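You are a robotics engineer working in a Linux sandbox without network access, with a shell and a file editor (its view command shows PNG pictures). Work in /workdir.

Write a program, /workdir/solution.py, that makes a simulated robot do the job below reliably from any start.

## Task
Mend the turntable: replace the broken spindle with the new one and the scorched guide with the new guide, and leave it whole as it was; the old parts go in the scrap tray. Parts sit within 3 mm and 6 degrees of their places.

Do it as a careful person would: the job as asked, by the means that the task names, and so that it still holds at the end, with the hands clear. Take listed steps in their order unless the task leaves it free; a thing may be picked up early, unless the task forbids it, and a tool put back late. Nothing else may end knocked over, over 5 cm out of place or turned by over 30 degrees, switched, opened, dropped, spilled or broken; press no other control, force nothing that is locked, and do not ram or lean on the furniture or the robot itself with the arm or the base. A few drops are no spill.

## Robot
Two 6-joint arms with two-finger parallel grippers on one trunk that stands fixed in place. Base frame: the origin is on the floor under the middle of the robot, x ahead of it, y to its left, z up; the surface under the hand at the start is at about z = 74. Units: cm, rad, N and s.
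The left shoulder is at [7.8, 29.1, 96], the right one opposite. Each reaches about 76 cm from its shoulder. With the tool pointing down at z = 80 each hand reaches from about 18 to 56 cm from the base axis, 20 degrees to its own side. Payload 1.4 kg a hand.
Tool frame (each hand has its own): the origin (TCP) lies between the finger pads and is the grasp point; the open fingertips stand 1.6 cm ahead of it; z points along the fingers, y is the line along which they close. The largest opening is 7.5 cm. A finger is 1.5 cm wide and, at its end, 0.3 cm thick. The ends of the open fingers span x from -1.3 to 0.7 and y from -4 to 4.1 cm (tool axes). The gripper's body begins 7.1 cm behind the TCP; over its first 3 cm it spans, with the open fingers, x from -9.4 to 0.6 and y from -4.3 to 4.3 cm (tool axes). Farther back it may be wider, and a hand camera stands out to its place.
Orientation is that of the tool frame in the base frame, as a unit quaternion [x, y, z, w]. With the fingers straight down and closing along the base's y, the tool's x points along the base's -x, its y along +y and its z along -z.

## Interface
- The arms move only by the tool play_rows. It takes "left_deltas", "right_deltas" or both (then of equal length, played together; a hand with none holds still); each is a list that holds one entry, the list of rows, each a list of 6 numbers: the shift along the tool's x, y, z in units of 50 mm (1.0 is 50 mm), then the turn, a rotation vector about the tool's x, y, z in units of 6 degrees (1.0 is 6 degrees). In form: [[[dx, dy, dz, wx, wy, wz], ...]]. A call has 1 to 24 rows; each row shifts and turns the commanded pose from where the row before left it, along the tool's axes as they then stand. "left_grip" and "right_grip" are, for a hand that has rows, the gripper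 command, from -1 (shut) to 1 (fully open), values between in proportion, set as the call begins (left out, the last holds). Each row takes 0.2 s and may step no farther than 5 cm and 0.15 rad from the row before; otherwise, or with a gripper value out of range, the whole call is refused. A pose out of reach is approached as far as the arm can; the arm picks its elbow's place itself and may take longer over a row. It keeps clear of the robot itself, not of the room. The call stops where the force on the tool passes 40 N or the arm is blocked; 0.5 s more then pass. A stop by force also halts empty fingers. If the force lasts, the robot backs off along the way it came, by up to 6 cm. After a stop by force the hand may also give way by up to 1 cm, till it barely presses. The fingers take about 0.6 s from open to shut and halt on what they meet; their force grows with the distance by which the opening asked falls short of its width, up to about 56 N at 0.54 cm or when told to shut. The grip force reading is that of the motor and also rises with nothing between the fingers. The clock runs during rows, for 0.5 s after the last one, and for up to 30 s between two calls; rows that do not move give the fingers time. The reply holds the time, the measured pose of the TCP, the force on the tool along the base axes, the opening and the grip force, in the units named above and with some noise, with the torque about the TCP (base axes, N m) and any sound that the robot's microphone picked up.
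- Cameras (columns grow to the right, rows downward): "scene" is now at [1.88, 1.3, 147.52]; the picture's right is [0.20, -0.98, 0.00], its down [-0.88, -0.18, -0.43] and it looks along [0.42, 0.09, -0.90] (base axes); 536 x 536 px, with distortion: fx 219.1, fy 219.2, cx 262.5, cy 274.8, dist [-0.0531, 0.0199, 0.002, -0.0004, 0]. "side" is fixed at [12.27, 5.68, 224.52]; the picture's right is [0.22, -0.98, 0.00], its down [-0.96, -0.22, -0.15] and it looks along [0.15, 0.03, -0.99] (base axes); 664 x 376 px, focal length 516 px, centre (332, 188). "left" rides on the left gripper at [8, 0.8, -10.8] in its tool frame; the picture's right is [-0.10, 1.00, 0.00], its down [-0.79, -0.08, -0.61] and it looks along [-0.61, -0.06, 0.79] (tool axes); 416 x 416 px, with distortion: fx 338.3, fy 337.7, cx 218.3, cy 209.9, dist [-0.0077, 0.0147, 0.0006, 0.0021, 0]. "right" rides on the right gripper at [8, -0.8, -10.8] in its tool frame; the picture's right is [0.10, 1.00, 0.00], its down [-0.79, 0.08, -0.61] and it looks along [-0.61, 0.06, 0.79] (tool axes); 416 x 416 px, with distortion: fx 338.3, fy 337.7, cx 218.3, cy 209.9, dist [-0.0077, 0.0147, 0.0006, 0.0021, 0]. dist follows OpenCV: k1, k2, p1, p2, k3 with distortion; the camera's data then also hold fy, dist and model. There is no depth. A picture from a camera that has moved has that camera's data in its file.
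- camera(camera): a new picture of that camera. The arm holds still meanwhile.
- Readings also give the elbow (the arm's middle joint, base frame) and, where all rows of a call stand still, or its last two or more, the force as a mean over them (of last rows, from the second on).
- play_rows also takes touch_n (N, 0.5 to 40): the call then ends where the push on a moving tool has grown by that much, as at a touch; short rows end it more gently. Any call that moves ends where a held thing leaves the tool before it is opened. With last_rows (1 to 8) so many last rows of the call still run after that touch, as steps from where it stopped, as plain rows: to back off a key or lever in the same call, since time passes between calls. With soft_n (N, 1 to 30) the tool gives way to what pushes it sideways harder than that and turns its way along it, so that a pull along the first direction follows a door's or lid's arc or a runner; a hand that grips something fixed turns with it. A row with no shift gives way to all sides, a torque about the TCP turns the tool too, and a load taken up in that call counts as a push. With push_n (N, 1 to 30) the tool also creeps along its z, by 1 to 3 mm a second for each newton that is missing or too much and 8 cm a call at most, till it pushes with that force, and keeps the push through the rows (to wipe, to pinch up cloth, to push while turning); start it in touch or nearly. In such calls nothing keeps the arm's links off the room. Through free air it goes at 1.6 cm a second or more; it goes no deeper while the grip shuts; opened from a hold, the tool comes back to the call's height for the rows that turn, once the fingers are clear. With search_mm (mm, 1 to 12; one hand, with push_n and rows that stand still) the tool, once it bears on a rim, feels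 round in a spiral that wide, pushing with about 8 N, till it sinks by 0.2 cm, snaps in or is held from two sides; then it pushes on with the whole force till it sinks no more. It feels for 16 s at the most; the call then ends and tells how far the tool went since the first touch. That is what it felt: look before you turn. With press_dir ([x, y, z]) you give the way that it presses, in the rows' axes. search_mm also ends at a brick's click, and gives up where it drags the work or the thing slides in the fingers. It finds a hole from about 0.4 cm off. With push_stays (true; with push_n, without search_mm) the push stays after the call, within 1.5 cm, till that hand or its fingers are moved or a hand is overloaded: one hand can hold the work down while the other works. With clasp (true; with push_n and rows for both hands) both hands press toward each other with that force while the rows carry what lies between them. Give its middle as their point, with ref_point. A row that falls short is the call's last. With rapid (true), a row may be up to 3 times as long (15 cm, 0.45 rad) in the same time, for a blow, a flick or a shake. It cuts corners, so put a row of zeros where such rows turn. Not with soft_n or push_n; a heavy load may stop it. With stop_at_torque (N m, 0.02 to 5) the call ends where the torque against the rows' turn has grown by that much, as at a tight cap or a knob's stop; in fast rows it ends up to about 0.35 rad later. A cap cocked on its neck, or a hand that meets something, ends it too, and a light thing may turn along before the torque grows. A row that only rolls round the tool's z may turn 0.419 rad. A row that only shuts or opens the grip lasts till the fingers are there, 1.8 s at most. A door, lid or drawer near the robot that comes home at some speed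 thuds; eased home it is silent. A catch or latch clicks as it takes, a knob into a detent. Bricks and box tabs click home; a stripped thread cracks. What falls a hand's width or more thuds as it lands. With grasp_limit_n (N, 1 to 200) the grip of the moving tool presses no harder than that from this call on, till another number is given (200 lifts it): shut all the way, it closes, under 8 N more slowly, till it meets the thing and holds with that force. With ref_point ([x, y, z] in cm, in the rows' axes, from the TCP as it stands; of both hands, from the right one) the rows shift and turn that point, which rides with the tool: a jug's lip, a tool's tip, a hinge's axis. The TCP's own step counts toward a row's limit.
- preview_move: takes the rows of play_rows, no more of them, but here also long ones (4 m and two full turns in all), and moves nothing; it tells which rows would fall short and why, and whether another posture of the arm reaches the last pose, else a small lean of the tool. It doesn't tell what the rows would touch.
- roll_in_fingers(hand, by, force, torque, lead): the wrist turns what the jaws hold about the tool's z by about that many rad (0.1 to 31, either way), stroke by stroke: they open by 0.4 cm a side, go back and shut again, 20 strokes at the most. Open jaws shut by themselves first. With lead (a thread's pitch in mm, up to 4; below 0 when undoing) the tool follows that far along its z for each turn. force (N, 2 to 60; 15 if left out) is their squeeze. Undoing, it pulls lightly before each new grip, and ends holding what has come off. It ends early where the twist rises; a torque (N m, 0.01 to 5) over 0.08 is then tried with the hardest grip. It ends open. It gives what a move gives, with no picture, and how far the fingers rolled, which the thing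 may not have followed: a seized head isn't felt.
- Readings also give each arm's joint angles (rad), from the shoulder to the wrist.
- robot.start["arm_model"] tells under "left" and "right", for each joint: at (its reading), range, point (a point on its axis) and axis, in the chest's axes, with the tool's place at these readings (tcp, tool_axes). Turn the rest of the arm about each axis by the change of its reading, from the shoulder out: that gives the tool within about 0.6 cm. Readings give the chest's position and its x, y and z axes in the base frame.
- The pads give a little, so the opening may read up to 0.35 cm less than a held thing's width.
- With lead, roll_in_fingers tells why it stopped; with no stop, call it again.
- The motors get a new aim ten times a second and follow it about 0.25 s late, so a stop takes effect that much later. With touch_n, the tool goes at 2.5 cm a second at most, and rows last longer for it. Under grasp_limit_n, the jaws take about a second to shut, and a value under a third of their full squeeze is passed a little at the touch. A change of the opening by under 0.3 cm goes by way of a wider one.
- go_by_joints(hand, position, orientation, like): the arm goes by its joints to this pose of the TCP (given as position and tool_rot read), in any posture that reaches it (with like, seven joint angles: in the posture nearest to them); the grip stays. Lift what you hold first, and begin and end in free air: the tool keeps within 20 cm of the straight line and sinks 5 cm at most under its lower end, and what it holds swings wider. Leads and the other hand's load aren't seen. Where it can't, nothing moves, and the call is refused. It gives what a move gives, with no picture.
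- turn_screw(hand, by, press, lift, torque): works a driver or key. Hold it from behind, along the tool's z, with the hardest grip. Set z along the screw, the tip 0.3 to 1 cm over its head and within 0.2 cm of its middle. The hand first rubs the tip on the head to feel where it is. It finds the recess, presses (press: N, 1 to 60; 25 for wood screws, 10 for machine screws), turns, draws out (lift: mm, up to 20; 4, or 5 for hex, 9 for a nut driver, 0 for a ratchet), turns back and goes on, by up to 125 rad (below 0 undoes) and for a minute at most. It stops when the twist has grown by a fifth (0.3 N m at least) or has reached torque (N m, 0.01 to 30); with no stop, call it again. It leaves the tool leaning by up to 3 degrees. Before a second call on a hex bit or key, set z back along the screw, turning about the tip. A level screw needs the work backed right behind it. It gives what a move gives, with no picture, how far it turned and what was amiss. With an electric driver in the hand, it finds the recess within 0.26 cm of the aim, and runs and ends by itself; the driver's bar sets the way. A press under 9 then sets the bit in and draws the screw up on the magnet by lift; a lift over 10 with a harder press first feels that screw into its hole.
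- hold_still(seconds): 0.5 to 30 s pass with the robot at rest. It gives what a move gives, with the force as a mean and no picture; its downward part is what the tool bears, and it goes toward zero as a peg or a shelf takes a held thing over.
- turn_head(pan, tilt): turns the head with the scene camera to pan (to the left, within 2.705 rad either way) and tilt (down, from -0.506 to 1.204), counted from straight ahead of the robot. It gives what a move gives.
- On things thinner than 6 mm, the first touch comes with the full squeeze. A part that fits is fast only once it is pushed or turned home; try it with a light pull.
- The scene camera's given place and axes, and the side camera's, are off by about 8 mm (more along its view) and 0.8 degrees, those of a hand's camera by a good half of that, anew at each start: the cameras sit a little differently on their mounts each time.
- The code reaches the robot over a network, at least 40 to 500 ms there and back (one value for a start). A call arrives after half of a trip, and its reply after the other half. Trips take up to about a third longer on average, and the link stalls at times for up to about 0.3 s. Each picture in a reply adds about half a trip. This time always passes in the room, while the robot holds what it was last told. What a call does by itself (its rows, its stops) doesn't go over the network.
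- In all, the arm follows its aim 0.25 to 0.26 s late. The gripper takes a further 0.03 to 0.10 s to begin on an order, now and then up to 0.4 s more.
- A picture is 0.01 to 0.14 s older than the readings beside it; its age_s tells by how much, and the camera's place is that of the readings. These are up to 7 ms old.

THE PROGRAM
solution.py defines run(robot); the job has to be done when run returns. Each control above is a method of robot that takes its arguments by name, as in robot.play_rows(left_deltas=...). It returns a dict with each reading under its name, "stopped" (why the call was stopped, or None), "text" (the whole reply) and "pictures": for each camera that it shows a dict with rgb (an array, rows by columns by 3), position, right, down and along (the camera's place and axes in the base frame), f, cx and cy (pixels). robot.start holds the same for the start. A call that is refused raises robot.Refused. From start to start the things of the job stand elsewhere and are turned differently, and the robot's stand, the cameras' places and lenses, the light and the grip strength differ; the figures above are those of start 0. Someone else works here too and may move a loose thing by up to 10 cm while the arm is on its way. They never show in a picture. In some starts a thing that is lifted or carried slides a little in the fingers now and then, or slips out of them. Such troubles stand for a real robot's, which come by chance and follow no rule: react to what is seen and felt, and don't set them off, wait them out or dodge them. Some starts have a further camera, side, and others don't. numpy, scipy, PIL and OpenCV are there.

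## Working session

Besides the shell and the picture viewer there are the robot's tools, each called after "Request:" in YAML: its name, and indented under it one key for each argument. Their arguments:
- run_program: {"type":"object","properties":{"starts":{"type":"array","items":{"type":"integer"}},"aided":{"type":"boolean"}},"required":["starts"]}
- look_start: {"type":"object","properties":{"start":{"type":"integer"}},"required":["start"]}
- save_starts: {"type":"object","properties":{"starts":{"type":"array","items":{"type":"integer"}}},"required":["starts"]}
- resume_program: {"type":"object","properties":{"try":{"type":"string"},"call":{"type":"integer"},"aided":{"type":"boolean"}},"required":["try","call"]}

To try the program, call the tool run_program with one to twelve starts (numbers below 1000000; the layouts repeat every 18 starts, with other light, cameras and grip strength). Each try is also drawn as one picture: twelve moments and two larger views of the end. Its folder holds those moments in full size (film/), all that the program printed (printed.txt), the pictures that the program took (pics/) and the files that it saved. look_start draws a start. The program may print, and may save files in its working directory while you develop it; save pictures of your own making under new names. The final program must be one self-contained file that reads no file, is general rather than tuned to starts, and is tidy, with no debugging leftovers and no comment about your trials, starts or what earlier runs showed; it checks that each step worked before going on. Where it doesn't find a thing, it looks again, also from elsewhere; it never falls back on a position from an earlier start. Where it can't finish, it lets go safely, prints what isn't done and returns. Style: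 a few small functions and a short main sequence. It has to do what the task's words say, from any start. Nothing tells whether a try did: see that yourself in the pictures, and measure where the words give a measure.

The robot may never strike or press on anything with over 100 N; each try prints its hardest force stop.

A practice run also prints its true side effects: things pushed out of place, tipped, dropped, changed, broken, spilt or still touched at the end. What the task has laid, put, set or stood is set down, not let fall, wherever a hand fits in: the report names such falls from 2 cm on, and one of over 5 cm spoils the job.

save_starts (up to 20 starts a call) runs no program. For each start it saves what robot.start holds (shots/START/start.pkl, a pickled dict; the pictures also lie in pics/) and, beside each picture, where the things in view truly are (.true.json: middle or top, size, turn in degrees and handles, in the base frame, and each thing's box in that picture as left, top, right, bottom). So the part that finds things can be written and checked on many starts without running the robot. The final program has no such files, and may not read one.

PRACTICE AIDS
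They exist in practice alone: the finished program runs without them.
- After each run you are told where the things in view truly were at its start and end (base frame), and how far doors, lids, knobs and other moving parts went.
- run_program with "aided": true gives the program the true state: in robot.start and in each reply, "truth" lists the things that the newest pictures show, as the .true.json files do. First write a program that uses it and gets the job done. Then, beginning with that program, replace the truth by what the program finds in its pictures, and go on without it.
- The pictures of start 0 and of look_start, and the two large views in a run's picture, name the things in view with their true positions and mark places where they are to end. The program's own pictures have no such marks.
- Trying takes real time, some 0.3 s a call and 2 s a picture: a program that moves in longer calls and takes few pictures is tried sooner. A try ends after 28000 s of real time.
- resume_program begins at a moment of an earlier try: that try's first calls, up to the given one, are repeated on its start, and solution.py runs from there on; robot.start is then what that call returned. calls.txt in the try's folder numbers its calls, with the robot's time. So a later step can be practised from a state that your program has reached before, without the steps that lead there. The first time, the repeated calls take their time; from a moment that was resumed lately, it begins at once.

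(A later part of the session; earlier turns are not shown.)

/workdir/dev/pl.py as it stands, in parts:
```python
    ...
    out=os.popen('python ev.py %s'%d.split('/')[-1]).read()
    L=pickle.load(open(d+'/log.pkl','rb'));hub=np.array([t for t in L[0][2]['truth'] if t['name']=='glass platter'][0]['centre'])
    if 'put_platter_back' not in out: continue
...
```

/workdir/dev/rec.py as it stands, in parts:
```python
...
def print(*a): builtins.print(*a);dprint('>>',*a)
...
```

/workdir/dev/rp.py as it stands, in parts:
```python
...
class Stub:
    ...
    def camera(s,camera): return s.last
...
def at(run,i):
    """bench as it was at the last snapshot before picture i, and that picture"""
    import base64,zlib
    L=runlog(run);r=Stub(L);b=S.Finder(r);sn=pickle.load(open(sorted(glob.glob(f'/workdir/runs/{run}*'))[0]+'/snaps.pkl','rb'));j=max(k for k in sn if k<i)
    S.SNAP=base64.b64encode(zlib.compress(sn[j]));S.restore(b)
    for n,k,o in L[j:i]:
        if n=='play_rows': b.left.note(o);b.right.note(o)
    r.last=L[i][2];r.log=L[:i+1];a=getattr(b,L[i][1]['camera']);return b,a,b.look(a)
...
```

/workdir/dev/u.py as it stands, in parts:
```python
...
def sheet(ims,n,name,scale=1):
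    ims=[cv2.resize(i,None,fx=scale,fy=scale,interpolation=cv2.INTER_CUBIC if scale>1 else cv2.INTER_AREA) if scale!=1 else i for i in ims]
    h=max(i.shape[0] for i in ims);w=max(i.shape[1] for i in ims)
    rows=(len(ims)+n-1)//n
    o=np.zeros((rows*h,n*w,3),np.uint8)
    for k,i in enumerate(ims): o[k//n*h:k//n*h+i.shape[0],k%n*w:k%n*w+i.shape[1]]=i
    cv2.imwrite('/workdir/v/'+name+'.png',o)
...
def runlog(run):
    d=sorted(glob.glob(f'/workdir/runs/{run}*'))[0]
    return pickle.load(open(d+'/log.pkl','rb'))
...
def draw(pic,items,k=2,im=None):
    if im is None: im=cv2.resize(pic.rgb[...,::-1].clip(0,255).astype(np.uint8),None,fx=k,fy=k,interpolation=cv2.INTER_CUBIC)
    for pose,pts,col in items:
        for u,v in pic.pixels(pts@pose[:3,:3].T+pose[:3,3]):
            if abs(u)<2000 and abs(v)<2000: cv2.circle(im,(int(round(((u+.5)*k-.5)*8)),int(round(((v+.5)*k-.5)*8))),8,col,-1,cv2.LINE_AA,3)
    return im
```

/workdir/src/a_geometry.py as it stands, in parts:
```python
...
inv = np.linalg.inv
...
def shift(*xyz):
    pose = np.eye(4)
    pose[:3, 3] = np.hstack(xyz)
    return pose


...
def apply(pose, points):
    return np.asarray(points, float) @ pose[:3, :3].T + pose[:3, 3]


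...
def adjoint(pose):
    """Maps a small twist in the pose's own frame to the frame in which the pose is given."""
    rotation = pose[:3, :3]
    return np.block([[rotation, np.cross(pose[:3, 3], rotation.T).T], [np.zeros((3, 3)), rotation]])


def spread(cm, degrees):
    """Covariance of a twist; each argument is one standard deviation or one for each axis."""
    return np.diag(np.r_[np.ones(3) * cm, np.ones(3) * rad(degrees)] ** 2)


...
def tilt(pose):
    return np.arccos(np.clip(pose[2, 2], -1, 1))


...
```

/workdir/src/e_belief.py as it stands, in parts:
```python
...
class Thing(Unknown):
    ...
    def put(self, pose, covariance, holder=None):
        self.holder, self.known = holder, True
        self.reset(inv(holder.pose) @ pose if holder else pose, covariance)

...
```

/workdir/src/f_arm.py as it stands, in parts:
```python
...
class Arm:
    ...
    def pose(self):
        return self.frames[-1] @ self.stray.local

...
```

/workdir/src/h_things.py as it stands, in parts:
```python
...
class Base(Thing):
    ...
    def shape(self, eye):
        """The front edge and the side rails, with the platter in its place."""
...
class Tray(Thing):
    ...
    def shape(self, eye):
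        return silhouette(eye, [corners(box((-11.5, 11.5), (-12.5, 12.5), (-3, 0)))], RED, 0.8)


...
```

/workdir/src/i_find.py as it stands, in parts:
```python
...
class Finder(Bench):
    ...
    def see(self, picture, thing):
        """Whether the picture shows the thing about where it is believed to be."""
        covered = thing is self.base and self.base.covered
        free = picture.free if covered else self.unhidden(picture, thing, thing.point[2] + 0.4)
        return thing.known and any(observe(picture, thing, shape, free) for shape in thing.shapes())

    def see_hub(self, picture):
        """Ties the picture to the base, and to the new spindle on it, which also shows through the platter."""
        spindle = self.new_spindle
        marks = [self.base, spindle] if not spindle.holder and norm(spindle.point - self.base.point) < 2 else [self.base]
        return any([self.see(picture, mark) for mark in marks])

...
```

```bash
cd /workdir/dev; cat rp.py; cat ../mk.py; ls; cat ../src/g_bench.py
```

```text
from u import *
import os
os.chdir('/workdir/v');S=core();exec(open('/workdir/dev/rec.py').read(),S.__dict__);S.dprint=print
S.Arm.play=lambda *a,**k:True
class Stub:
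    def __init__(s,L): s.L=L;s.start=L[0][2];s.log=L[:1]
    def camera(s,camera): return s.last
    def snap(s): pass
def replay(run,cls=None):
    L=runlog(run);r=Stub(L);r.obs=L[0][2].get('obs');b=(cls or S.Finder)(r)
    def it():
        for i,(n,k,o) in enumerate(L):
            r.last=o;r.log=L[:i+1]
            if n=='play_rows':
                b.left.note(o);b.right.note(o)
            if n=='camera' and k['camera'] in ('left','right'):
                a=getattr(b,k['camera']);yield i,a,b.look(a)
    return b,it()
def at(run,i):
    """bench as it was at the last snapshot before picture i, and that picture"""
    import base64,zlib
    L=runlog(run);r=Stub(L);b=S.Finder(r);sn=pickle.load(open(sorted(glob.glob(f'/workdir/runs/{run}*'))[0]+'/snaps.pkl','rb'));j=max(k for k in sn if k<i)
    S.SNAP=base64.b64encode(zlib.compress(sn[j]));S.restore(b)
    for n,k,o in L[j:i]:
        if n=='play_rows': b.left.note(o);b.right.note(o)
    r.last=L[i][2];r.log=L[:i+1];a=getattr(b,L[i][1]['camera']);return b,a,b.look(a)
def good(p,pose,shape,free,k=3,half=110):
    """crop with found (green) / missing (magenta) edge samples; pose in the camera frame"""
    E=shape(inv(pose)[:3,3]);px,nr=p.trace(pose,E);d,seen,found=S.match_edges(p,E,px,nr,2,free,.04);g=found&(abs(d)<1.2)
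    im=draw(p,[(pose,E.points[g],(0,200,0)),(pose,E.points[seen&~g],(255,0,255))],k);c=np.clip(px[seen].mean(0),half,416-half)
    return im[int((c[1]-half)*k):int((c[1]+half)*k),int((c[0]-half)*k):int((c[0]+half)*k)]
import sys,glob,pickle,zlib,base64
script=sys.argv[1];out=''.join(open(f).read() for f in sorted(glob.glob('/workdir/src/*.py')))
if script!='final':
    if len(sys.argv)>2:
        out+='CALL0=%s\n'%sys.argv[3]
        f=glob.glob('/workdir/runs/%s*/snaps.pkl'%sys.argv[2])
        if f: out+='SNAP=%r\n'%base64.b64encode(zlib.compress(pickle.load(open(sorted(f)[0],'rb'))[int(sys.argv[3])]))
    out+=''.join(open('/workdir/dev/%s.py'%n).read() for n in ['rec']+script.split('+'))
open('/workdir/solution.py','w').write(out);compile(out,'solution.py','exec')
aik.py
an1.py
an2.py
an3.py
ba1.pkl
ba1.py
ba2.pkl
ba2.py
ba3.py
ba4.py
ba5.py
bb.pkl
bb.py
bc.py
bias.py
e.py
ed.py
ev.py
fing.py
fr.py
jumps.py
kin.py
mock.py
ov.py
pl.py
pl1.py
rec.py
rel.py
rp.py
sh.py
sm.py
sp0.py
sp1.py
t.py
u.py
views.pkl
x1.py
x2.py
x3.py
x4.py
x_base.py
y0.py
y1.py
y2.py
y3.py
y4.py
y5.py
y6.py
y7.py
y8.py
z0.py

# ---------------------------------------------------------------- moving about the bench

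SIGHT = np.array([-0.42, 0.0, 0.9075])


class GiveUp(Exception):
    """The job cannot go on."""


def sight_line(arm, pose, point):
    """Balls from the camera to a point; near that they may be in the way of other things."""
    return np.linspace([*apply(pose, arm.mount[:3, 3]), 0], [*point, -3], 30)


def faces(arm, point, distance):
    """Whether the hand's camera has a good view of the point from where it is."""
    seen = apply(inv(arm.pose), point) - arm.mount[:3, 3]
    return 0.65 * distance < norm(seen) < 1.7 * distance and seen @ SIGHT > 0.99 * norm(seen)


class Bench:
    """Both arms and all things; finds ways and viewpoints that keep clear of them."""

    def __init__(self, robot):
        self.belief = Belief()
        self.left, self.right = Arm(robot, self.belief, "left"), Arm(robot, self.belief, "right")
        self.things, self.parts = [], []

    def add(self, kind, name):
        self.things.append(kind(self.belief, name))
        return self.things[-1]

    def other(self, arm):
        return self.left if arm is self.right else self.right

    def hand(self, arm):
        """Balls that stand for the hand and what it holds, in the tool's frame."""
        held = [placed(thing.local, thing.balls) for thing in self.things if thing.holder is arm]
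        return np.concatenate([hand_balls(arm.opening), *held])

    def arm_balls(self, arm, pose, hand=None):
        """The hand and the arm's links at a pose of the tool."""
        joints = (arm.shoulder.local @ joint_frames(joint_angles(arm.from_shoulder(pose))))[:, :3, 3]
        links = balls(np.linspace(joints[1:3], joints[2:4], 7)[1:].reshape(-1, 3), LINK_RADIUS)
        return np.r_[placed(pose, self.hand(arm) if hand is None else hand), links]

    def gap(self, arm, some_balls, but=()):
        """The least distance from the balls to anything but this arm and the things named."""
        points, radii, other = some_balls[:, :3], some_balls[:, 3], self.other(arm)
        found = [points[:, 2] - TABLE_Z, np.where(radii < LINK_RADIUS, distances(ROBOT_SOLIDS, points), np.inf)]
        others = [] if other in but else [self.arm_balls(other, other.pose) + [0, 0, 0, 1.5]]
        for thing in self.things:
            if thing.known and not thing.holder and thing not in but:
                if thing.solids:
                    found.append(distances(thing.solids, apply(inv(thing.pose), points)))
                else:
                    others.append(placed(thing.pose, thing.balls))
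        return min([(np.min(found, 0) - radii).min()] + [clearance(some_balls, group) for group in others])

    def allows(self, arm, pose, gap, room, hand=None, but=()):
        return arm.room(pose) > room and self.gap(arm, self.arm_balls(arm, pose, hand), but) > gap

    def route(self, arm, start, goal, hand=None, but=()):
        """Stations of a free way to the goal, as low as will do, or None."""
        gap = min(1.5, *(self.gap(arm, self.arm_balls(arm, pose, hand), but) - 0.15 for pose in (start, goal)))
        room = min(0.03, arm.room(start) - 0.01)
        lowest = min(start[2, 3], goal[2, 3])
        heights = [lowest] + [height for height in (82, 84, 86, 88, 91, 95, 100) if height > lowest]
        for out, height, bow in product((0, 6, 12), heights, (None, 0, -5)):
            first, last = (arm.from_shoulder(self.lifted(arm, pose, height, out)) for pose in (start, goal))
            middle = [last] if bow is None else chord(first, last, bow)
            way = [arm.in_room(tool) for tool in (first, *middle)] + [goal]
            passed = arm.path([start, *way], 1.5)
            if all(self.allows(arm, pose, gap, room, hand, but) for pose in passed[3::6] + passed):
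                return way
        return None

    @staticmethod
    def lifted(arm, pose, height, out):
        ahead = np.clip(36 - pose[0, 3], 0, out)
        pose = shift(ahead, 0, max(0, height - pose[2, 3])) @ pose
        swing = turn("z", heading(pose[:3, 3] - SHOULDERS[arm.side]))
        pivot = shift(pose[:3, 3]) @ swing
        leaning = [pivot @ turn("y", -rad(lean)) @ inv(pivot) @ pose for lean in (0, 10, 20, 30)]
        return next((tool for tool in leaning[:1 if arm.load[1] else 4] if arm.room(tool) > 0.08), pose)

    def travel(self, arm, goal, step=3.0):
        way = self.route(arm, arm.pose, goal)
        return way is not None and arm.move(*way, step=step)

    def viewpoints(self, arm, point, distance, elevation=65, azimuth=0):
        """Tool poses from which the hand's camera sees the point, those nearest to the wish first."""
        ahead = heading(point - SHOULDERS[arm.side])
        wishes = product(range(-120, 121, 15), (-30, -20, -10, 0, 10), (0.7, 0.85, 1, 1.2, 1.45), (0, -25, 25))
        for aside, higher, farther, roll in sorted(wishes, key=lambda w: norm(np.subtract(w, (0, 0, 1, 0))
                                                                              / (45, 12, 0.25, 25))):
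            view = (turn("z", ahead + rad(azimuth + aside)) @ turn("y", rad(elevation + higher - 65)) @ FINGERS_DOWN
                    @ from_twist(np.r_[0, 0, 0, SIGHT * rad(roll)]))
            pose = shift(point) @ view @ shift(-arm.mount[:3, 3] - SIGHT * distance * farther)
            if self.allows(arm, pose, 2.0, 0.12) and self.gap(arm, sight_line(arm, pose, point), self.parts) > 0:
                yield pose

    def face(self, arm, point, distance, elevation=65, azimuth=0):
        """Turns the hand's camera toward a point."""
        poses = self.viewpoints(arm, point, distance, elevation, azimuth)
        return any(self.travel(arm, pose) for pose in islice(poses, 8))

    def park(self, arm):
        pose = shift(32, 42 * arm.outward, 97) @ turn("z", rad(25) * arm.outward) @ FINGERS_DOWN
        return near(arm.pose, pose, 3, 10) or self.travel(arm, pose)

    def look(self, arm):
        """A picture from the hand's camera, with both hands masked out."""
        picture = arm.look()
        if arm.opening > FULL_OPENING - 0.1:
            observe(picture, arm.fingers, lambda eye: finger_outline(arm.opening), picture.free)
        blank_hand(picture.free, picture, inv(arm.camera.local), arm.opening)
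        other = self.other(arm)
        tool = inv(arm.camera.pose) @ other.pose
        for x, y, z, radius in placed(inv(arm.camera.pose), self.arm_balls(other, other.pose)):
            if z > 3 and radius > 1.4 and np.hypot(x, y) < 1.5 * z:
                centre = np.round(picture.pixels(np.array([x, y, z]))).astype(int)
                cv2.circle(picture.free, centre.tolist(), int(radius * picture.focal[0] / z), 0, -1)
        if tool[2, 3] > 12:
            blank_fingers(picture.free, picture, tool, other.opening, 5)
        return picture

    def unhidden(self, picture, thing, level):
        """The part of the picture in which nothing known hides what lies at this level."""
        free = picture.free.copy()
        for other in self.things:
            if other.known and other is not thing and not (other.clear and thing in self.parts):
                hulls = [apply(other.pose, corners(solid)) for solid in other.solids]
                for hull in hulls or [ball[:3] + circle(ball[3], 0, 8) for ball in placed(other.pose, other.balls)]:
                    above = apply(inv(picture.camera.pose), np.maximum(hull, [-np.inf, -np.inf, level]))
                    if hull[:, 2].max() > level + 0.3 and above[:, 2].min() > 1:
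                        blank(free, picture, above, 2)
        return free
```

```bash
cd /workdir; cat src/b_fit.py
```

```text
# ---------------------------------------------------------------- pictures and outline fitting

BRIGHT, PALE, RED, WARM, DARK, ANY = range(6)
EDGE_NOISE = 1.5
Outline = namedtuple("Outline", "points tangents channels")
Fit = namedtuple("Fit", "pose covariance information share count")


def outline(corners, channel, step=0.5):
    """Edge samples along a path whose left side, as the camera sees it, is higher in the channel."""
    corners = np.array(corners, float)
    sides = np.diff(corners, axis=0)
    lengths = norm(sides, axis=1)
    counts = np.maximum(1, np.round(lengths / step).astype(int))
    which = np.repeat(np.arange(len(sides)), counts)
    shares = (np.cumsum(counts)[which] - np.arange(len(which)) - 0.5) / counts[which]
    return Outline(corners[which] + shares[:, None] * sides[which], sides[which] / lengths[which, None],
                   np.full(len(which), channel))


def joined(*outlines):
    return Outline(*map(np.concatenate, zip(*outlines)))


def only(edges, keep):
    return Outline(*(field[keep] for field in edges))


def sample(image, pixels):
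    if not pixels.size:
        return np.zeros(pixels.shape[:2] + image.shape[2:], np.float32)
    return cv2.remap(image, pixels.astype(np.float32), None, cv2.INTER_LINEAR, borderMode=cv2.BORDER_REPLICATE)


def strength(difference):
    """A difference of colours counts whichever way it goes."""
    return norm(difference, axis=2) if difference.ndim == 3 else difference


def silhouette(eye, pieces, channel, step, hiding=()):
    """The outline of convex pieces as seen from the eye, but for what other pieces hide or touch."""
    ahead = -eye / norm(eye)
    right = np.cross(ahead, np.eye(3)[np.abs(ahead).argmin()])
    axes = np.array([right, np.cross(ahead, right)]).T / norm(right)

    def flat(points):
        return (points - eye) @ axes / np.maximum((points - eye) @ ahead, 0.5)[:, None]

    scale = 190 / np.abs(flat(np.concatenate([*pieces, *hiding]))).max()
    filled, outlines = np.zeros((400, 400), np.uint8), []
    for piece in [*pieces, *hiding]:
        corners = np.round(16 * (200 + scale * flat(piece))).astype(np.int32)
        hull = cv2.convexHull(corners, clockwise=True, returnPoints=False)[:, 0]
        cv2.fillConvexPoly(filled, corners[hull], 1, shift=4)
        outlines.append(outline(piece[np.r_[hull, hull[0]]], channel, step))
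    edges = joined(*outlines[:len(pieces)])
    along = flat(edges.points + 0.01 * edges.tangents) - flat(edges.points)
    outward = np.c_[-along[:, 1], along[:, 0]] / (norm(along, axis=1, keepdims=True) + 1e-12)
    columns, rows = np.round(200 + scale * flat(edges.points) + 3 * outward).astype(int).T
    return only(edges, filled[rows, columns] == 0)


class Picture:
    """One camera picture, with the camera's pose and a mask of what the hand leaves free."""

    def __init__(self, shot, camera=None):
        self.camera = camera
        self.rgb = np.asarray(shot["rgb"], np.float32)
        self.focal = np.array([shot["f"], shot.get("fy", shot["f"])])
        self.centre = np.array([shot["cx"], shot["cy"]])
        self.distortion = np.array(shot.get("dist", np.zeros(5)), float)
        self.pose = shift(shot["position"])
        self.pose[:3, :3] = Rotation.from_matrix(np.c_[shot["right"], shot["down"], shot["along"]]).as_matrix()
        self.free = np.zeros(self.rgb.shape[:2], np.float32)
        self.free[3:-3, 3:-3] = 1
        smooth = cv2.GaussianBlur(self.rgb, (0, 0), 0.7) / 128
        red, green, blue = cv2.split(smooth)
        self.channels = {BRIGHT: smooth.mean(2), PALE: blue, DARK: -red, ANY: 0.6 * smooth,
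                         RED: np.log((red + 0.1) / (green + 0.1)), WARM: (red - blue) / (red + blue + 0.1)}

    def pixels(self, points):
        """Where points given in the camera's frame appear."""
        depth = np.maximum(points[..., 2], 0.5)
        x, y = np.clip(points[..., 0] / depth, -3, 3), np.clip(points[..., 1] / depth, -3, 3)
        k1, k2, p1, p2, k3 = self.distortion
        r2 = np.minimum(x * x + y * y, 3.5)
        gain = 1 + r2 * (k1 + r2 * (k2 + r2 * k3))
        u = x * gain + 2 * p1 * x * y + p2 * (r2 + 2 * x * x)
        v = y * gain + 2 * p2 * x * y + p1 * (r2 + 2 * y * y)
        return np.stack([u, v], -1) * self.focal + self.centre

    def locate(self, points):
        """Where points of the room appear."""
        return self.pixels(apply(inv(self.camera.pose), points))

    def trace(self, pose, edges):
        """Pixels and normals of an outline whose pose is given in the camera's frame."""
        pixels = self.pixels(apply(pose, edges.points))
        along = self.pixels(apply(pose, edges.points + 0.05 * edges.tangents)) - pixels
        along /= norm(along, axis=1, keepdims=True) + 1e-9
        return pixels, np.c_[along[:, 1], -along[:, 0]]

    def motion(self, pose, edges, basis):
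        """Pixel motion of each edge sample for each twist of the basis."""
        pixels = self.pixels(apply(pose, edges.points))
        moved = [self.pixels(apply(pose @ from_twist(1e-3 * twist), edges.points)) for twist in basis.T]
        return (np.stack(moved, -1) - pixels[..., None]) / 1e-3

    def contrast(self, edges, pixels, normals, width):
        """Rise across the edges; pixels holds one row of places for each edge sample."""
        rise = np.zeros(pixels.shape[:2], np.float32)
        for channel in np.unique(edges.channels):
            rows = edges.channels == channel
            image, step = self.channels[channel], width * normals[rows, None]
            rise[rows] = strength(sample(image, pixels[rows] + step) - sample(image, pixels[rows] - step))
        return rise


def search_outline(picture, pose, basis, edges, free, clear):
    """Coarse search: draws twists from the prior and keeps narrowing them to those that match best."""
    pixels, normals = picture.trace(pose, edges)
    keep = np.flatnonzero((np.abs(pixels - picture.centre) < 1.25 * picture.centre).all(1))
    if len(keep) < 8:
        return np.zeros(6)
    keep = keep[::1 + len(keep) // 160]
    edges, pixels, normals = only(edges, keep), pixels[keep], normals[keep]
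    motion = picture.motion(pose, edges, basis)
    sizes, ways = np.linalg.eigh(np.einsum("nik,nil->kl", motion, motion) / len(keep))
    sizes = np.sqrt(np.maximum(sizes, 1e-9))
    random = np.random.default_rng(0)
    tries = random.normal(size=(1500, 6)) * 1.2
    for width in np.geomspace(np.clip(sizes.max() / 3, 2, 9), 1.5, 5):
        places = pixels[:, None] + (motion @ tries.T).transpose(0, 2, 1)
        match = np.tanh(picture.contrast(edges, places, normals, width) / (3 * clear))
        seen = sample(free, places)
        score = (match * seen + 0.35 * (1 - seen)).mean(0) - 0.002 * (tries ** 2).sum(1)
        best = tries[np.argsort(-score)[:30]]
        jitter = random.normal(size=(900, 6)) * np.minimum(0.5, 0.6 * width / sizes) @ ways.T
        tries = np.r_[best, np.repeat(best, 30, 0) + jitter]
    return best[0]


def match_edges(picture, edges, pixels, normals, reach, free, clear):
    """For each edge sample: the distance to the likeliest edge within reach, whether it is seen and found."""
    offsets = np.arange(-reach, reach + 0.1, 0.5)
    places = pixels[:, None] + offsets[:, None] * normals[:, None]
    along = np.c_[-normals[:, 1], normals[:, 0]][:, None]
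    rise = np.mean([picture.contrast(edges, places + k * along, normals, 1.0) for k in (-1.5, 0, 1.5)], 0)
    before, here, after = rise[:, :-2], rise[:, 1:-1], rise[:, 2:]
    peaks = (here > before) & (here >= after) & (here > clear) & (sample(free, places)[:, 1:-1] > 0.5)
    score = peaks * np.sqrt(np.abs(here)) * np.exp(-(offsets[1:-1] / reach) ** 2)
    best = np.arange(len(pixels)), score.argmax(1)
    bend = np.minimum(before[best] - 2 * here[best] + after[best], -1e-9)
    distance = offsets[1:-1][best[1]] + np.clip(0.25 * (before[best] - after[best]) / bend, -0.5, 0.5)
    seen = sample(free, pixels[None])[0] > 0.5
    return distance, seen, seen & peaks[best]


def fit_outline(picture, pose, covariance, shape, free, clear=0.04):
    """Refines a pose (camera frame) of a shape, which gives its outline for a place of the eye."""
    values, vectors = np.linalg.eigh(covariance)
    basis = vectors * np.sqrt(np.maximum(values, 1e-12))
    state = search_outline(picture, pose, basis, shape(inv(pose)[:3, 3]), free, clear)
    for reach in (6, 4, 3, 2.5, 2, 2):
        now = pose @ from_twist(basis @ state)
        edges = shape(inv(now)[:3, 3])
        pixels, normals = picture.trace(now, edges)
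        distance, seen, found = match_edges(picture, edges, pixels, normals, reach, free, clear)
        slopes = np.einsum("ni,nik->nk", normals, picture.motion(now, edges, basis))
        step = np.zeros(6)
        for _ in range(4):
            weights = found / (1 + ((distance - slopes @ step) / (0.35 * reach)) ** 2) / EDGE_NOISE ** 2
            information = (slopes.T * weights) @ slopes
            step = np.linalg.solve(information + np.eye(6), (slopes.T * weights) @ distance - state)
        state = state + step
    good = found & (np.abs(distance - slopes @ step) < 1.2)
    return Fit(pose @ from_twist(basis @ state), basis @ inv(information + np.eye(6)) @ basis.T,
               inv(basis).T @ information @ inv(basis), good.sum() / max(seen.sum(), 1), int(good.sum()))


def level_grid(centre, reach, cell):
    """Points of a level square; rows run along x and columns along y."""
    steps = np.arange(-round(reach / cell), round(reach / cell) + 1) * cell
    return centre + np.stack(np.meshgrid(steps, steps, 0, indexing="ij"), -1)[:, :, 0]


def likely_poses(picture, free, shape, rests, centre, reach, cell):
    """Slides the outline of each resting pose over a level plane; gives the poses that match best."""
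    eye = picture.camera.pose[:3, 3]
    rests = [shift(centre[:2], 0) @ rest for rest in rests]
    outlines = [shape(apply(inv(rest), eye)) for rest in rests]
    margin = int((max(norm(edges.points, axis=1).max() for edges in outlines) + 3) / cell)
    grid = level_grid(centre, reach + margin * cell, cell)
    pixels, size = picture.locate(grid), len(grid) - 2 * margin
    seen = cv2.erode(sample(free, pixels), np.ones((3, 3)))

    @lru_cache(None)
    def response(channel, way):
        image = cv2.GaussianBlur(sample(picture.channels[channel], pixels), (0, 0), 0.6)
        rise = np.cos(way) * cv2.Sobel(image, -1, 0, 1) + np.sin(way) * cv2.Sobel(image, -1, 1, 0)
        return np.tanh(strength(rise) / 0.6).astype(np.float32) * seen + 0.25 * (1 - seen)

    def on_plane(points):
        return (eye + (points - eye) * (centre[2] - eye[2]) / (points[:, 2:] - eye[2]) - centre)[:, :2] / cell

    scores = np.zeros((len(rests), size, size), np.float32)
    for score, rest, edges in zip(scores, rests, outlines):
        places = on_plane(apply(rest, edges.points))
        along = on_plane(apply(rest, edges.points + 0.05 * edges.tangents)) - places
        ways = np.round(heading(along.T) / rad(15) + 6) % 24 * rad(15)
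        for (i, j), channel, way in zip(np.clip(np.round(places) + margin, 0, 2 * margin).astype(int),
                                        edges.channels, ways):
            score += response(channel, way)[i:i + size, j:j + size]
        score /= len(places)
    poses = []
    for _ in range(4):
        k, i, j = np.unravel_index(scores.argmax(), scores.shape)
        poses.append(shift(grid[i + margin, j + margin] - centre) @ rests[k])
        scores[max(k - 2, 0):k + 3, max(i - 5, 0):i + 6, max(j - 5, 0):j + 6] = -1
    return poses
```

```bash
cd /workdir/dev; cat > t.py <<'E'
from rp import *
S.dprint=lambda *a,**k:None
cases=[('040_start10',338),('040_start10',367),('040_start17',316),('040_start17',345),('040_start17',379),('040_start6',374),('040_start6',409),('040_start6',554),('040_start6',815),('040_start7',308),('040_start7',455),('040_start9',257),('040_start9',378),('042_start1',312),('042_start1',350),('042_start11',278),('042_start12',394),('042_start13',319),('042_start15',398),('042_start15',424),('042_start16',341),('042_start9',309),('042_start9',339)]
A=[];ims=[]
for run,i in cases:
    L=runlog(run+'/');g=lambda j:np.array([t for t in L[j][2]['truth'] if t['name']=='glass platter'][0]['centre']);t=(g(i)-g(0))[:2]
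    row=[]
    for mode in range(3):
        b,a,p=at(run+'/',i)
        if mode==2:
            b.see(p,b.base)
        else: b.see_hub(p)
        if mode>=1:
            P=inv(b.base.pose)@b.platter.pose
            b.platter.put(b.base.pose@S.shift(P[:2,3],3.27),S.spread([.4,.4,.01],[.05,.05,3]))
            # correlate with base
            bl=b.belief;J=S.adjoint(inv(inv(b.base.pose)@b.platter.pose))
            own=bl.covariance[b.platter.index,b.platter.index].copy()
            bl.covariance[b.platter.index]=J@bl.covariance[b.base.index];bl.covariance[:,b.platter.index]=bl.covariance[:,b.base.index]@J.T
            bl.covariance[b.platter.index,b.platter.index]+=own
        ok=b.see(p,b.platter);P=inv(b.base.pose)@b.platter.pose;row+=list(P[:2,3]-t)
        if mode==0: extra='%.2f %.1f eye %s'%(P[2,3],np.degrees(S.tilt(P)),S.apply(inv(b.base.pose),p.camera.pose[:3,3]).round(0))
    A.append(row);print(run,i,np.array(row).round(2),extra)
    if (run,i) in (('042_start9',339),('042_start11',278)):
        C=inv(p.camera.pose);ims.append(draw(p,[(C@b.platter.pose,b.platter.shape(inv(C@b.platter.pose)[:3,3]).points,(0,255,0)),(C@b.base.pose,b.base.well.points,(0,0,255))],2))
A=np.array(A);print(A.mean(0),A.std(0));sheet(ims,2,'a')
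E
python t.py 2>&1 | tail -30
```

```text
Traceback (most recent call last):
  File "/workdir/dev/t.py", line 6, in <module>
    L=runlog(run+'/');g=lambda j:np.array([t for t in L[j][2]['truth'] if t['name']=='glass platter'][0]['centre']);t=(g(i)-g(0))[:2]
  File "/workdir/dev/u.py", line 34, in runlog
    return pickle.load(open(d+'/log.pkl','rb'))
                       ~~~~^^^^^^^^^^^^^^^^^^^
NotADirectoryError: [Errno 20] Not a directory: '/workdir/runs/040_start10/calls.txt/log.pkl'
```

```bash
cd /workdir/dev; sed -i "s/run+'\/'/run/g" t.py; python t.py 2>&1 | tail -30
```

```text
Still running in the background as job /tmp/bash_jobs.1000/504a60bb02c9 (pid 8368).
```

```bash
cd /workdir/dev; top -bn1 | head -12; cat rec.py
```

```text
top - 02:43:59 up  5:35,  0 users,  load average: 3.37, 2.66, 1.67
Tasks: 76 total, 3 running, 73 sleep, 0 d-sleep, 0 stopped, 0 zombie
%Cpu(s):  1.2 us, 73.8 sy,  0.0 ni,  1.2 id, 20.2 wa,  0.0 hi,  2.4 si,  1.2 st 
MiB Mem :   3987.2 total,     87.2 free,   3900.0 used,     35.8 buff/cache     
MiB Swap:      0.0 total,      0.0 free,      0.0 used.     87.2 avail Mem 

  PID USER      PR  NI    VIRT    RES    SHR S  %CPU  %MEM     TIME+ COMMAND
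   48 root      20   0       0      0      0 R  78.5   0.0   7:43.79 kswapd0
 8371 agent     20   0 4390640   3.7g    148 R  43.6  95.1   3:19.18 python3.13
   47 root       0 -20       0      0      0 I   2.9   0.0   0:23.26 kworker/1+
    1 root      10 -10   65984  13824   9972 S   0.0   0.3   1:21.92 process_a+
    2 root      20   0       0      0      0 S   0.0   0.0   0:00.00 kthreadd

import pickle, time
np.set_printoptions(precision=2, suppress=True, linewidth=190)
import builtins
_out=open('dbg.txt','w')
def dprint(*a): builtins.print(*a,file=_out,flush=True)
def print(*a): builtins.print(*a);dprint('>>',*a)
SNAP=globals().get('SNAP')
BENCH=[]
def plain(v): return isinstance(v,(np.ndarray,float,int,bool,str,np.generic,type(None))) or type(v) in (tuple,list) and all(map(plain,v))
def objects(b):
    O={'bench':b,'belief':b.belief}
    for a in (b.left,b.right):
        O[a.side]=a
        for k,v in vars(a).items():
            if isinstance(v,Unknown): O[a.side+k]=v
    for t in b.things: O[t.name]=t
    return O
def snapshot(b):
    return pickle.dumps({n:{k:(('arm',v.side) if isinstance(v,Arm) else v) for k,v in vars(o).items() if (plain(v) or isinstance(v,Arm)) and k not in ('balls','solids','rests')} for n,o in objects(b).items()})
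def restore(b):
    if not SNAP: return False
    import base64,zlib
    D=pickle.loads(zlib.decompress(base64.b64decode(SNAP)))
    for n,o in objects(b).items():
        for k,v in D.get(n,{}).items():
            if n=='belief':
                cur=getattr(o,k);cur[tuple(slice(0,m) for m in v.shape)]=v
            else: setattr(o,k,getattr(b,v[1]) if type(v) is tuple and len(v)==2 and isinstance(v[0],str) and v[0]=='arm' else v)
    return True
_binit=Bench.__init__
def binit(self,r): _binit(self,r);BENCH.append(self)
Bench.__init__=binit
class Rec:
    def __init__(s,r):
        s._r=r;s.start=dict(r.start);s.log=[('start',{},s.start)];s.Refused=r.Refused;s.last=r.start;s.truth={};s.note(r.start);s.snaps={};s.n0=globals().get('CALL0',0)
        if s.start['t']>1:
            if not SNAP:
                for h in ('left','right'): s.start.update(r.go_by_joints(hand=h,position=s.start[h+'_position'],orientation=s.start[h+'_tool_rot']));s.n0+=1
            s.start['pictures']={h:r.camera(camera=h)['pictures'][h] for h in ('left','right')};s.n0+=2
        s.log+=[('none',{},{})]*s.n0
    def note(s,o): s.truth.update({t['name']:t for t in o.get('truth',[])})
    def snap(s):
        if BENCH: s.snaps[len(s.log)-1]=snapshot(BENCH[0])
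    def __getattr__(s,n):
        def f(**k):
            o=getattr(s._r,n)(**k);s.log.append((n,k,o));s.last=o;s.note(o);return o
        return f
    def save(s):
        s.snap();pickle.dump(s.log,open('log.pkl','wb'));pickle.dump(s.snaps,open('snaps.pkl','wb'))
    def tr(s,*names):
        for t in s.last.get('truth',[]):
            if t['name'] in names: dprint('    TRUE',t['name'],t['centre'],'yaw',t['yaw'],'tilt',t['tilt'],t['foot_top_z'])
def run(robot):
    r=Rec(robot)
    try: main(r)
    except Exception as e:
        import traceback;dprint(traceback.format_exc());print('EXC',repr(e)[:200])
    finally: r.save()
DBG={'n':0,'obs':[]}
def pstr(P): return '%s yaw %.1f tilt %.1f'%(P[:3,3],np.degrees(yaw(P)),np.degrees(tilt(P)))
_measure,_observe,_look,_move=measure,observe,Arm.look,Arm.move
def measure(*a):
    out=_measure(*a);DBG['m']=out;return out
def observe(picture,thing,shape,free):
    ok=_observe(picture,thing,shape,free);fit,(sl,prior,ch,post)=DBG['m'];E=shape(inv(fit.pose)[:3,3]);usual=shape==getattr(thing,'shape',shape)
    DBG['obs'].append(dict(n=picture.n,name=thing.name,ok=ok,fit=fit.pose,share=fit.share,cam=picture.camera.pose,pose=thing.pose,prior=prior,change=ch,pts=E.points,free=np.packbits(free>.5),usual=usual))
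    tr={t['name']:t for t in picture.truth}.get(thing.name)
    b=BENCH[0];rel='rel %s'%apply(inv(b.base.pose),thing.point) if thing is not b.base and norm(thing.point-b.base.point)<9 else ''
    if thing.name!='fingers' and (usual or ok): dprint('   pic',picture.n,picture.camera.holder.side[0],thing.name,('OK' if ok else 'NO')+'*'*(not usual),'%.2f/%d chi %.0f'%(fit.share,fit.count,ch@inv(prior)@ch),pstr(thing.pose),rel,'TRUE %s %s %s'%(tr['centre'],tr['yaw'],tr['tilt']) if tr else '')
    return ok
def look_(self):
    p=_look(self);p.n=len(self.robot.log)-1;p.truth=self.robot.last.get('truth',[]);self.robot.last['cam']=self.camera.pose;self.robot.last['mount']=self.camera.local;self.robot.last['opening']=self.opening;self.robot.log[0][2]['obs']=DBG['obs'];return p
def move_(self,*g,**k):
    self.robot.snap();ok=_move(self,*g,**k);e=to_twist(self.pose@inv(g[-1]));o=self.robot.last
    dprint('#%d t%.0f'%(len(self.robot.log)-1,o['t']),self.side[0],'to',g[-1][:3,3].round(1),'err',self.pose[:3,3]-g[-1][:3,3],np.degrees(e[3:]).round(1),'trim %.0f'%(abs(self.trim).max()*1e3),'Fz',o[self.side+'_contact_force'][2],'w',self.opening,k.get('press',''),'' if ok else 'STOP %s'%self.robot.log[-2][2].get('stopped'),o.get('heard') or '',*[l for l in o['text'].split('\n') if 'leant' in l])
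    return ok
Arm.look,Arm.move=look_,move_
```

```bash
kill -- -$(cat /tmp/bash_jobs.1000/504a60bb02c9/pid); sleep 2; cd /workdir/dev; sed -i 's/    L=runlog(run);r=Stub(L);b=S.Finder(r);sn=/    import gc;S.BENCH.clear();S.DBG["obs"].clear();gc.collect();L=runlog(run);r=Stub(L);b=S.Finder(r);sn=/' rp.py; timeout 500 python t.py 2>&1 | tail -30
```

```text
040_start10 338 [-0.02  0.01 -0.    0.05 -0.04  0.01] 3.20 1.3 eye [-11. -21.  31.]
040_start10 367 [-0.01 -0.02  0.04  0.07  0.02  0.08] 3.30 1.3 eye [-11. -21.  31.]
040_start17 316 [-0.03  0.01 -0.01  0.04 -0.02  0.07] 3.24 0.9 eye [-15. -17.  31.]
040_start17 345 [ 0.01 -0.08  0.04 -0.04  0.05 -0.05] 3.27 0.8 eye [-15. -17.  31.]
040_start17 379 [-0.01 -0.05  0.02 -0.02 -0.01 -0.04] 3.26 0.8 eye [-15. -17.  31.]
040_start6 374 [-0.01  0.04  0.04  0.07  0.07  0.11] 3.27 0.9 eye [-18. -14.  30.]
040_start6 409 [-0.06 -0.07  0.01 -0.01  0.04  0.  ] 3.34 0.9 eye [-18. -14.  30.]
040_start6 554 [-0.07 -0.    0.01  0.06  0.    0.05] 3.36 1.0 eye [-18. -14.  30.]
040_start6 815 [-0.09 -0.01 -0.04  0.03 -0.    0.06] 3.28 1.0 eye [-18. -14.  30.]
040_start7 308 [-0.12  0.02 -0.05  0.07 -0.09  0.05] 3.33 0.7 eye [-20. -13.  31.]
040_start7 455 [-0.09 -0.   -0.04  0.04 -0.08  0.09] 3.29 0.9 eye [-20. -13.  32.]
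040_start9 257 [ 0.04  0.18  0.39 -0.08  0.36 -0.04] 3.57 6.4 eye [-12.  -8.  29.]
040_start9 378 [0.06 0.09 0.07 0.11 0.04 0.12] 3.42 0.9 eye [-12.  -8.  29.]
042_start1 312 [-0.05  0.05 -0.02  0.1  -0.02  0.18] 3.28 0.8 eye [-14. -19.  32.]
042_start1 350 [-0.07 -0.01 -0.04  0.03 -0.04  0.04] 3.26 1.0 eye [-14. -19.  32.]
042_start11 278 [-0.    0.    0.02  0.03  0.04  0.06] 3.24 0.8 eye [-16. -17.  31.]
042_start12 394 [-0.06 -0.05  0.01 -0.02  0.02 -0.06] 3.27 1.2 eye [-21. -11.  31.]
042_start13 319 [-0.04 -0.01 -0.02  0.01 -0.01 -0.01] 3.24 0.8 eye [-16. -17.  31.]
042_start15 398 [-0.02 -0.04  0.03  0.01  0.06 -0.01] 3.29 1.0 eye [-18. -14.  31.]
042_start15 424 [-0.06 -0.1   0.02 -0.03  0.01 -0.05] 3.35 1.0 eye [-18. -14.  31.]
042_start16 341 [-0.05 -0.   -0.02  0.04  0.01  0.02] 3.29 0.7 eye [-14. -20.  31.]
042_start9 309 [0.13 0.06 0.13 0.06 0.12 0.09] 3.34 1.2 eye [-12.  -8.  29.]
042_start9 339 [0.1  0.1  0.13 0.12 0.15 0.15] 3.44 1.2 eye [-12.  -8.  29.]
[-0.02  0.01  0.03  0.03  0.03  0.04] [0.06 0.06 0.09 0.05 0.09 0.06]
```

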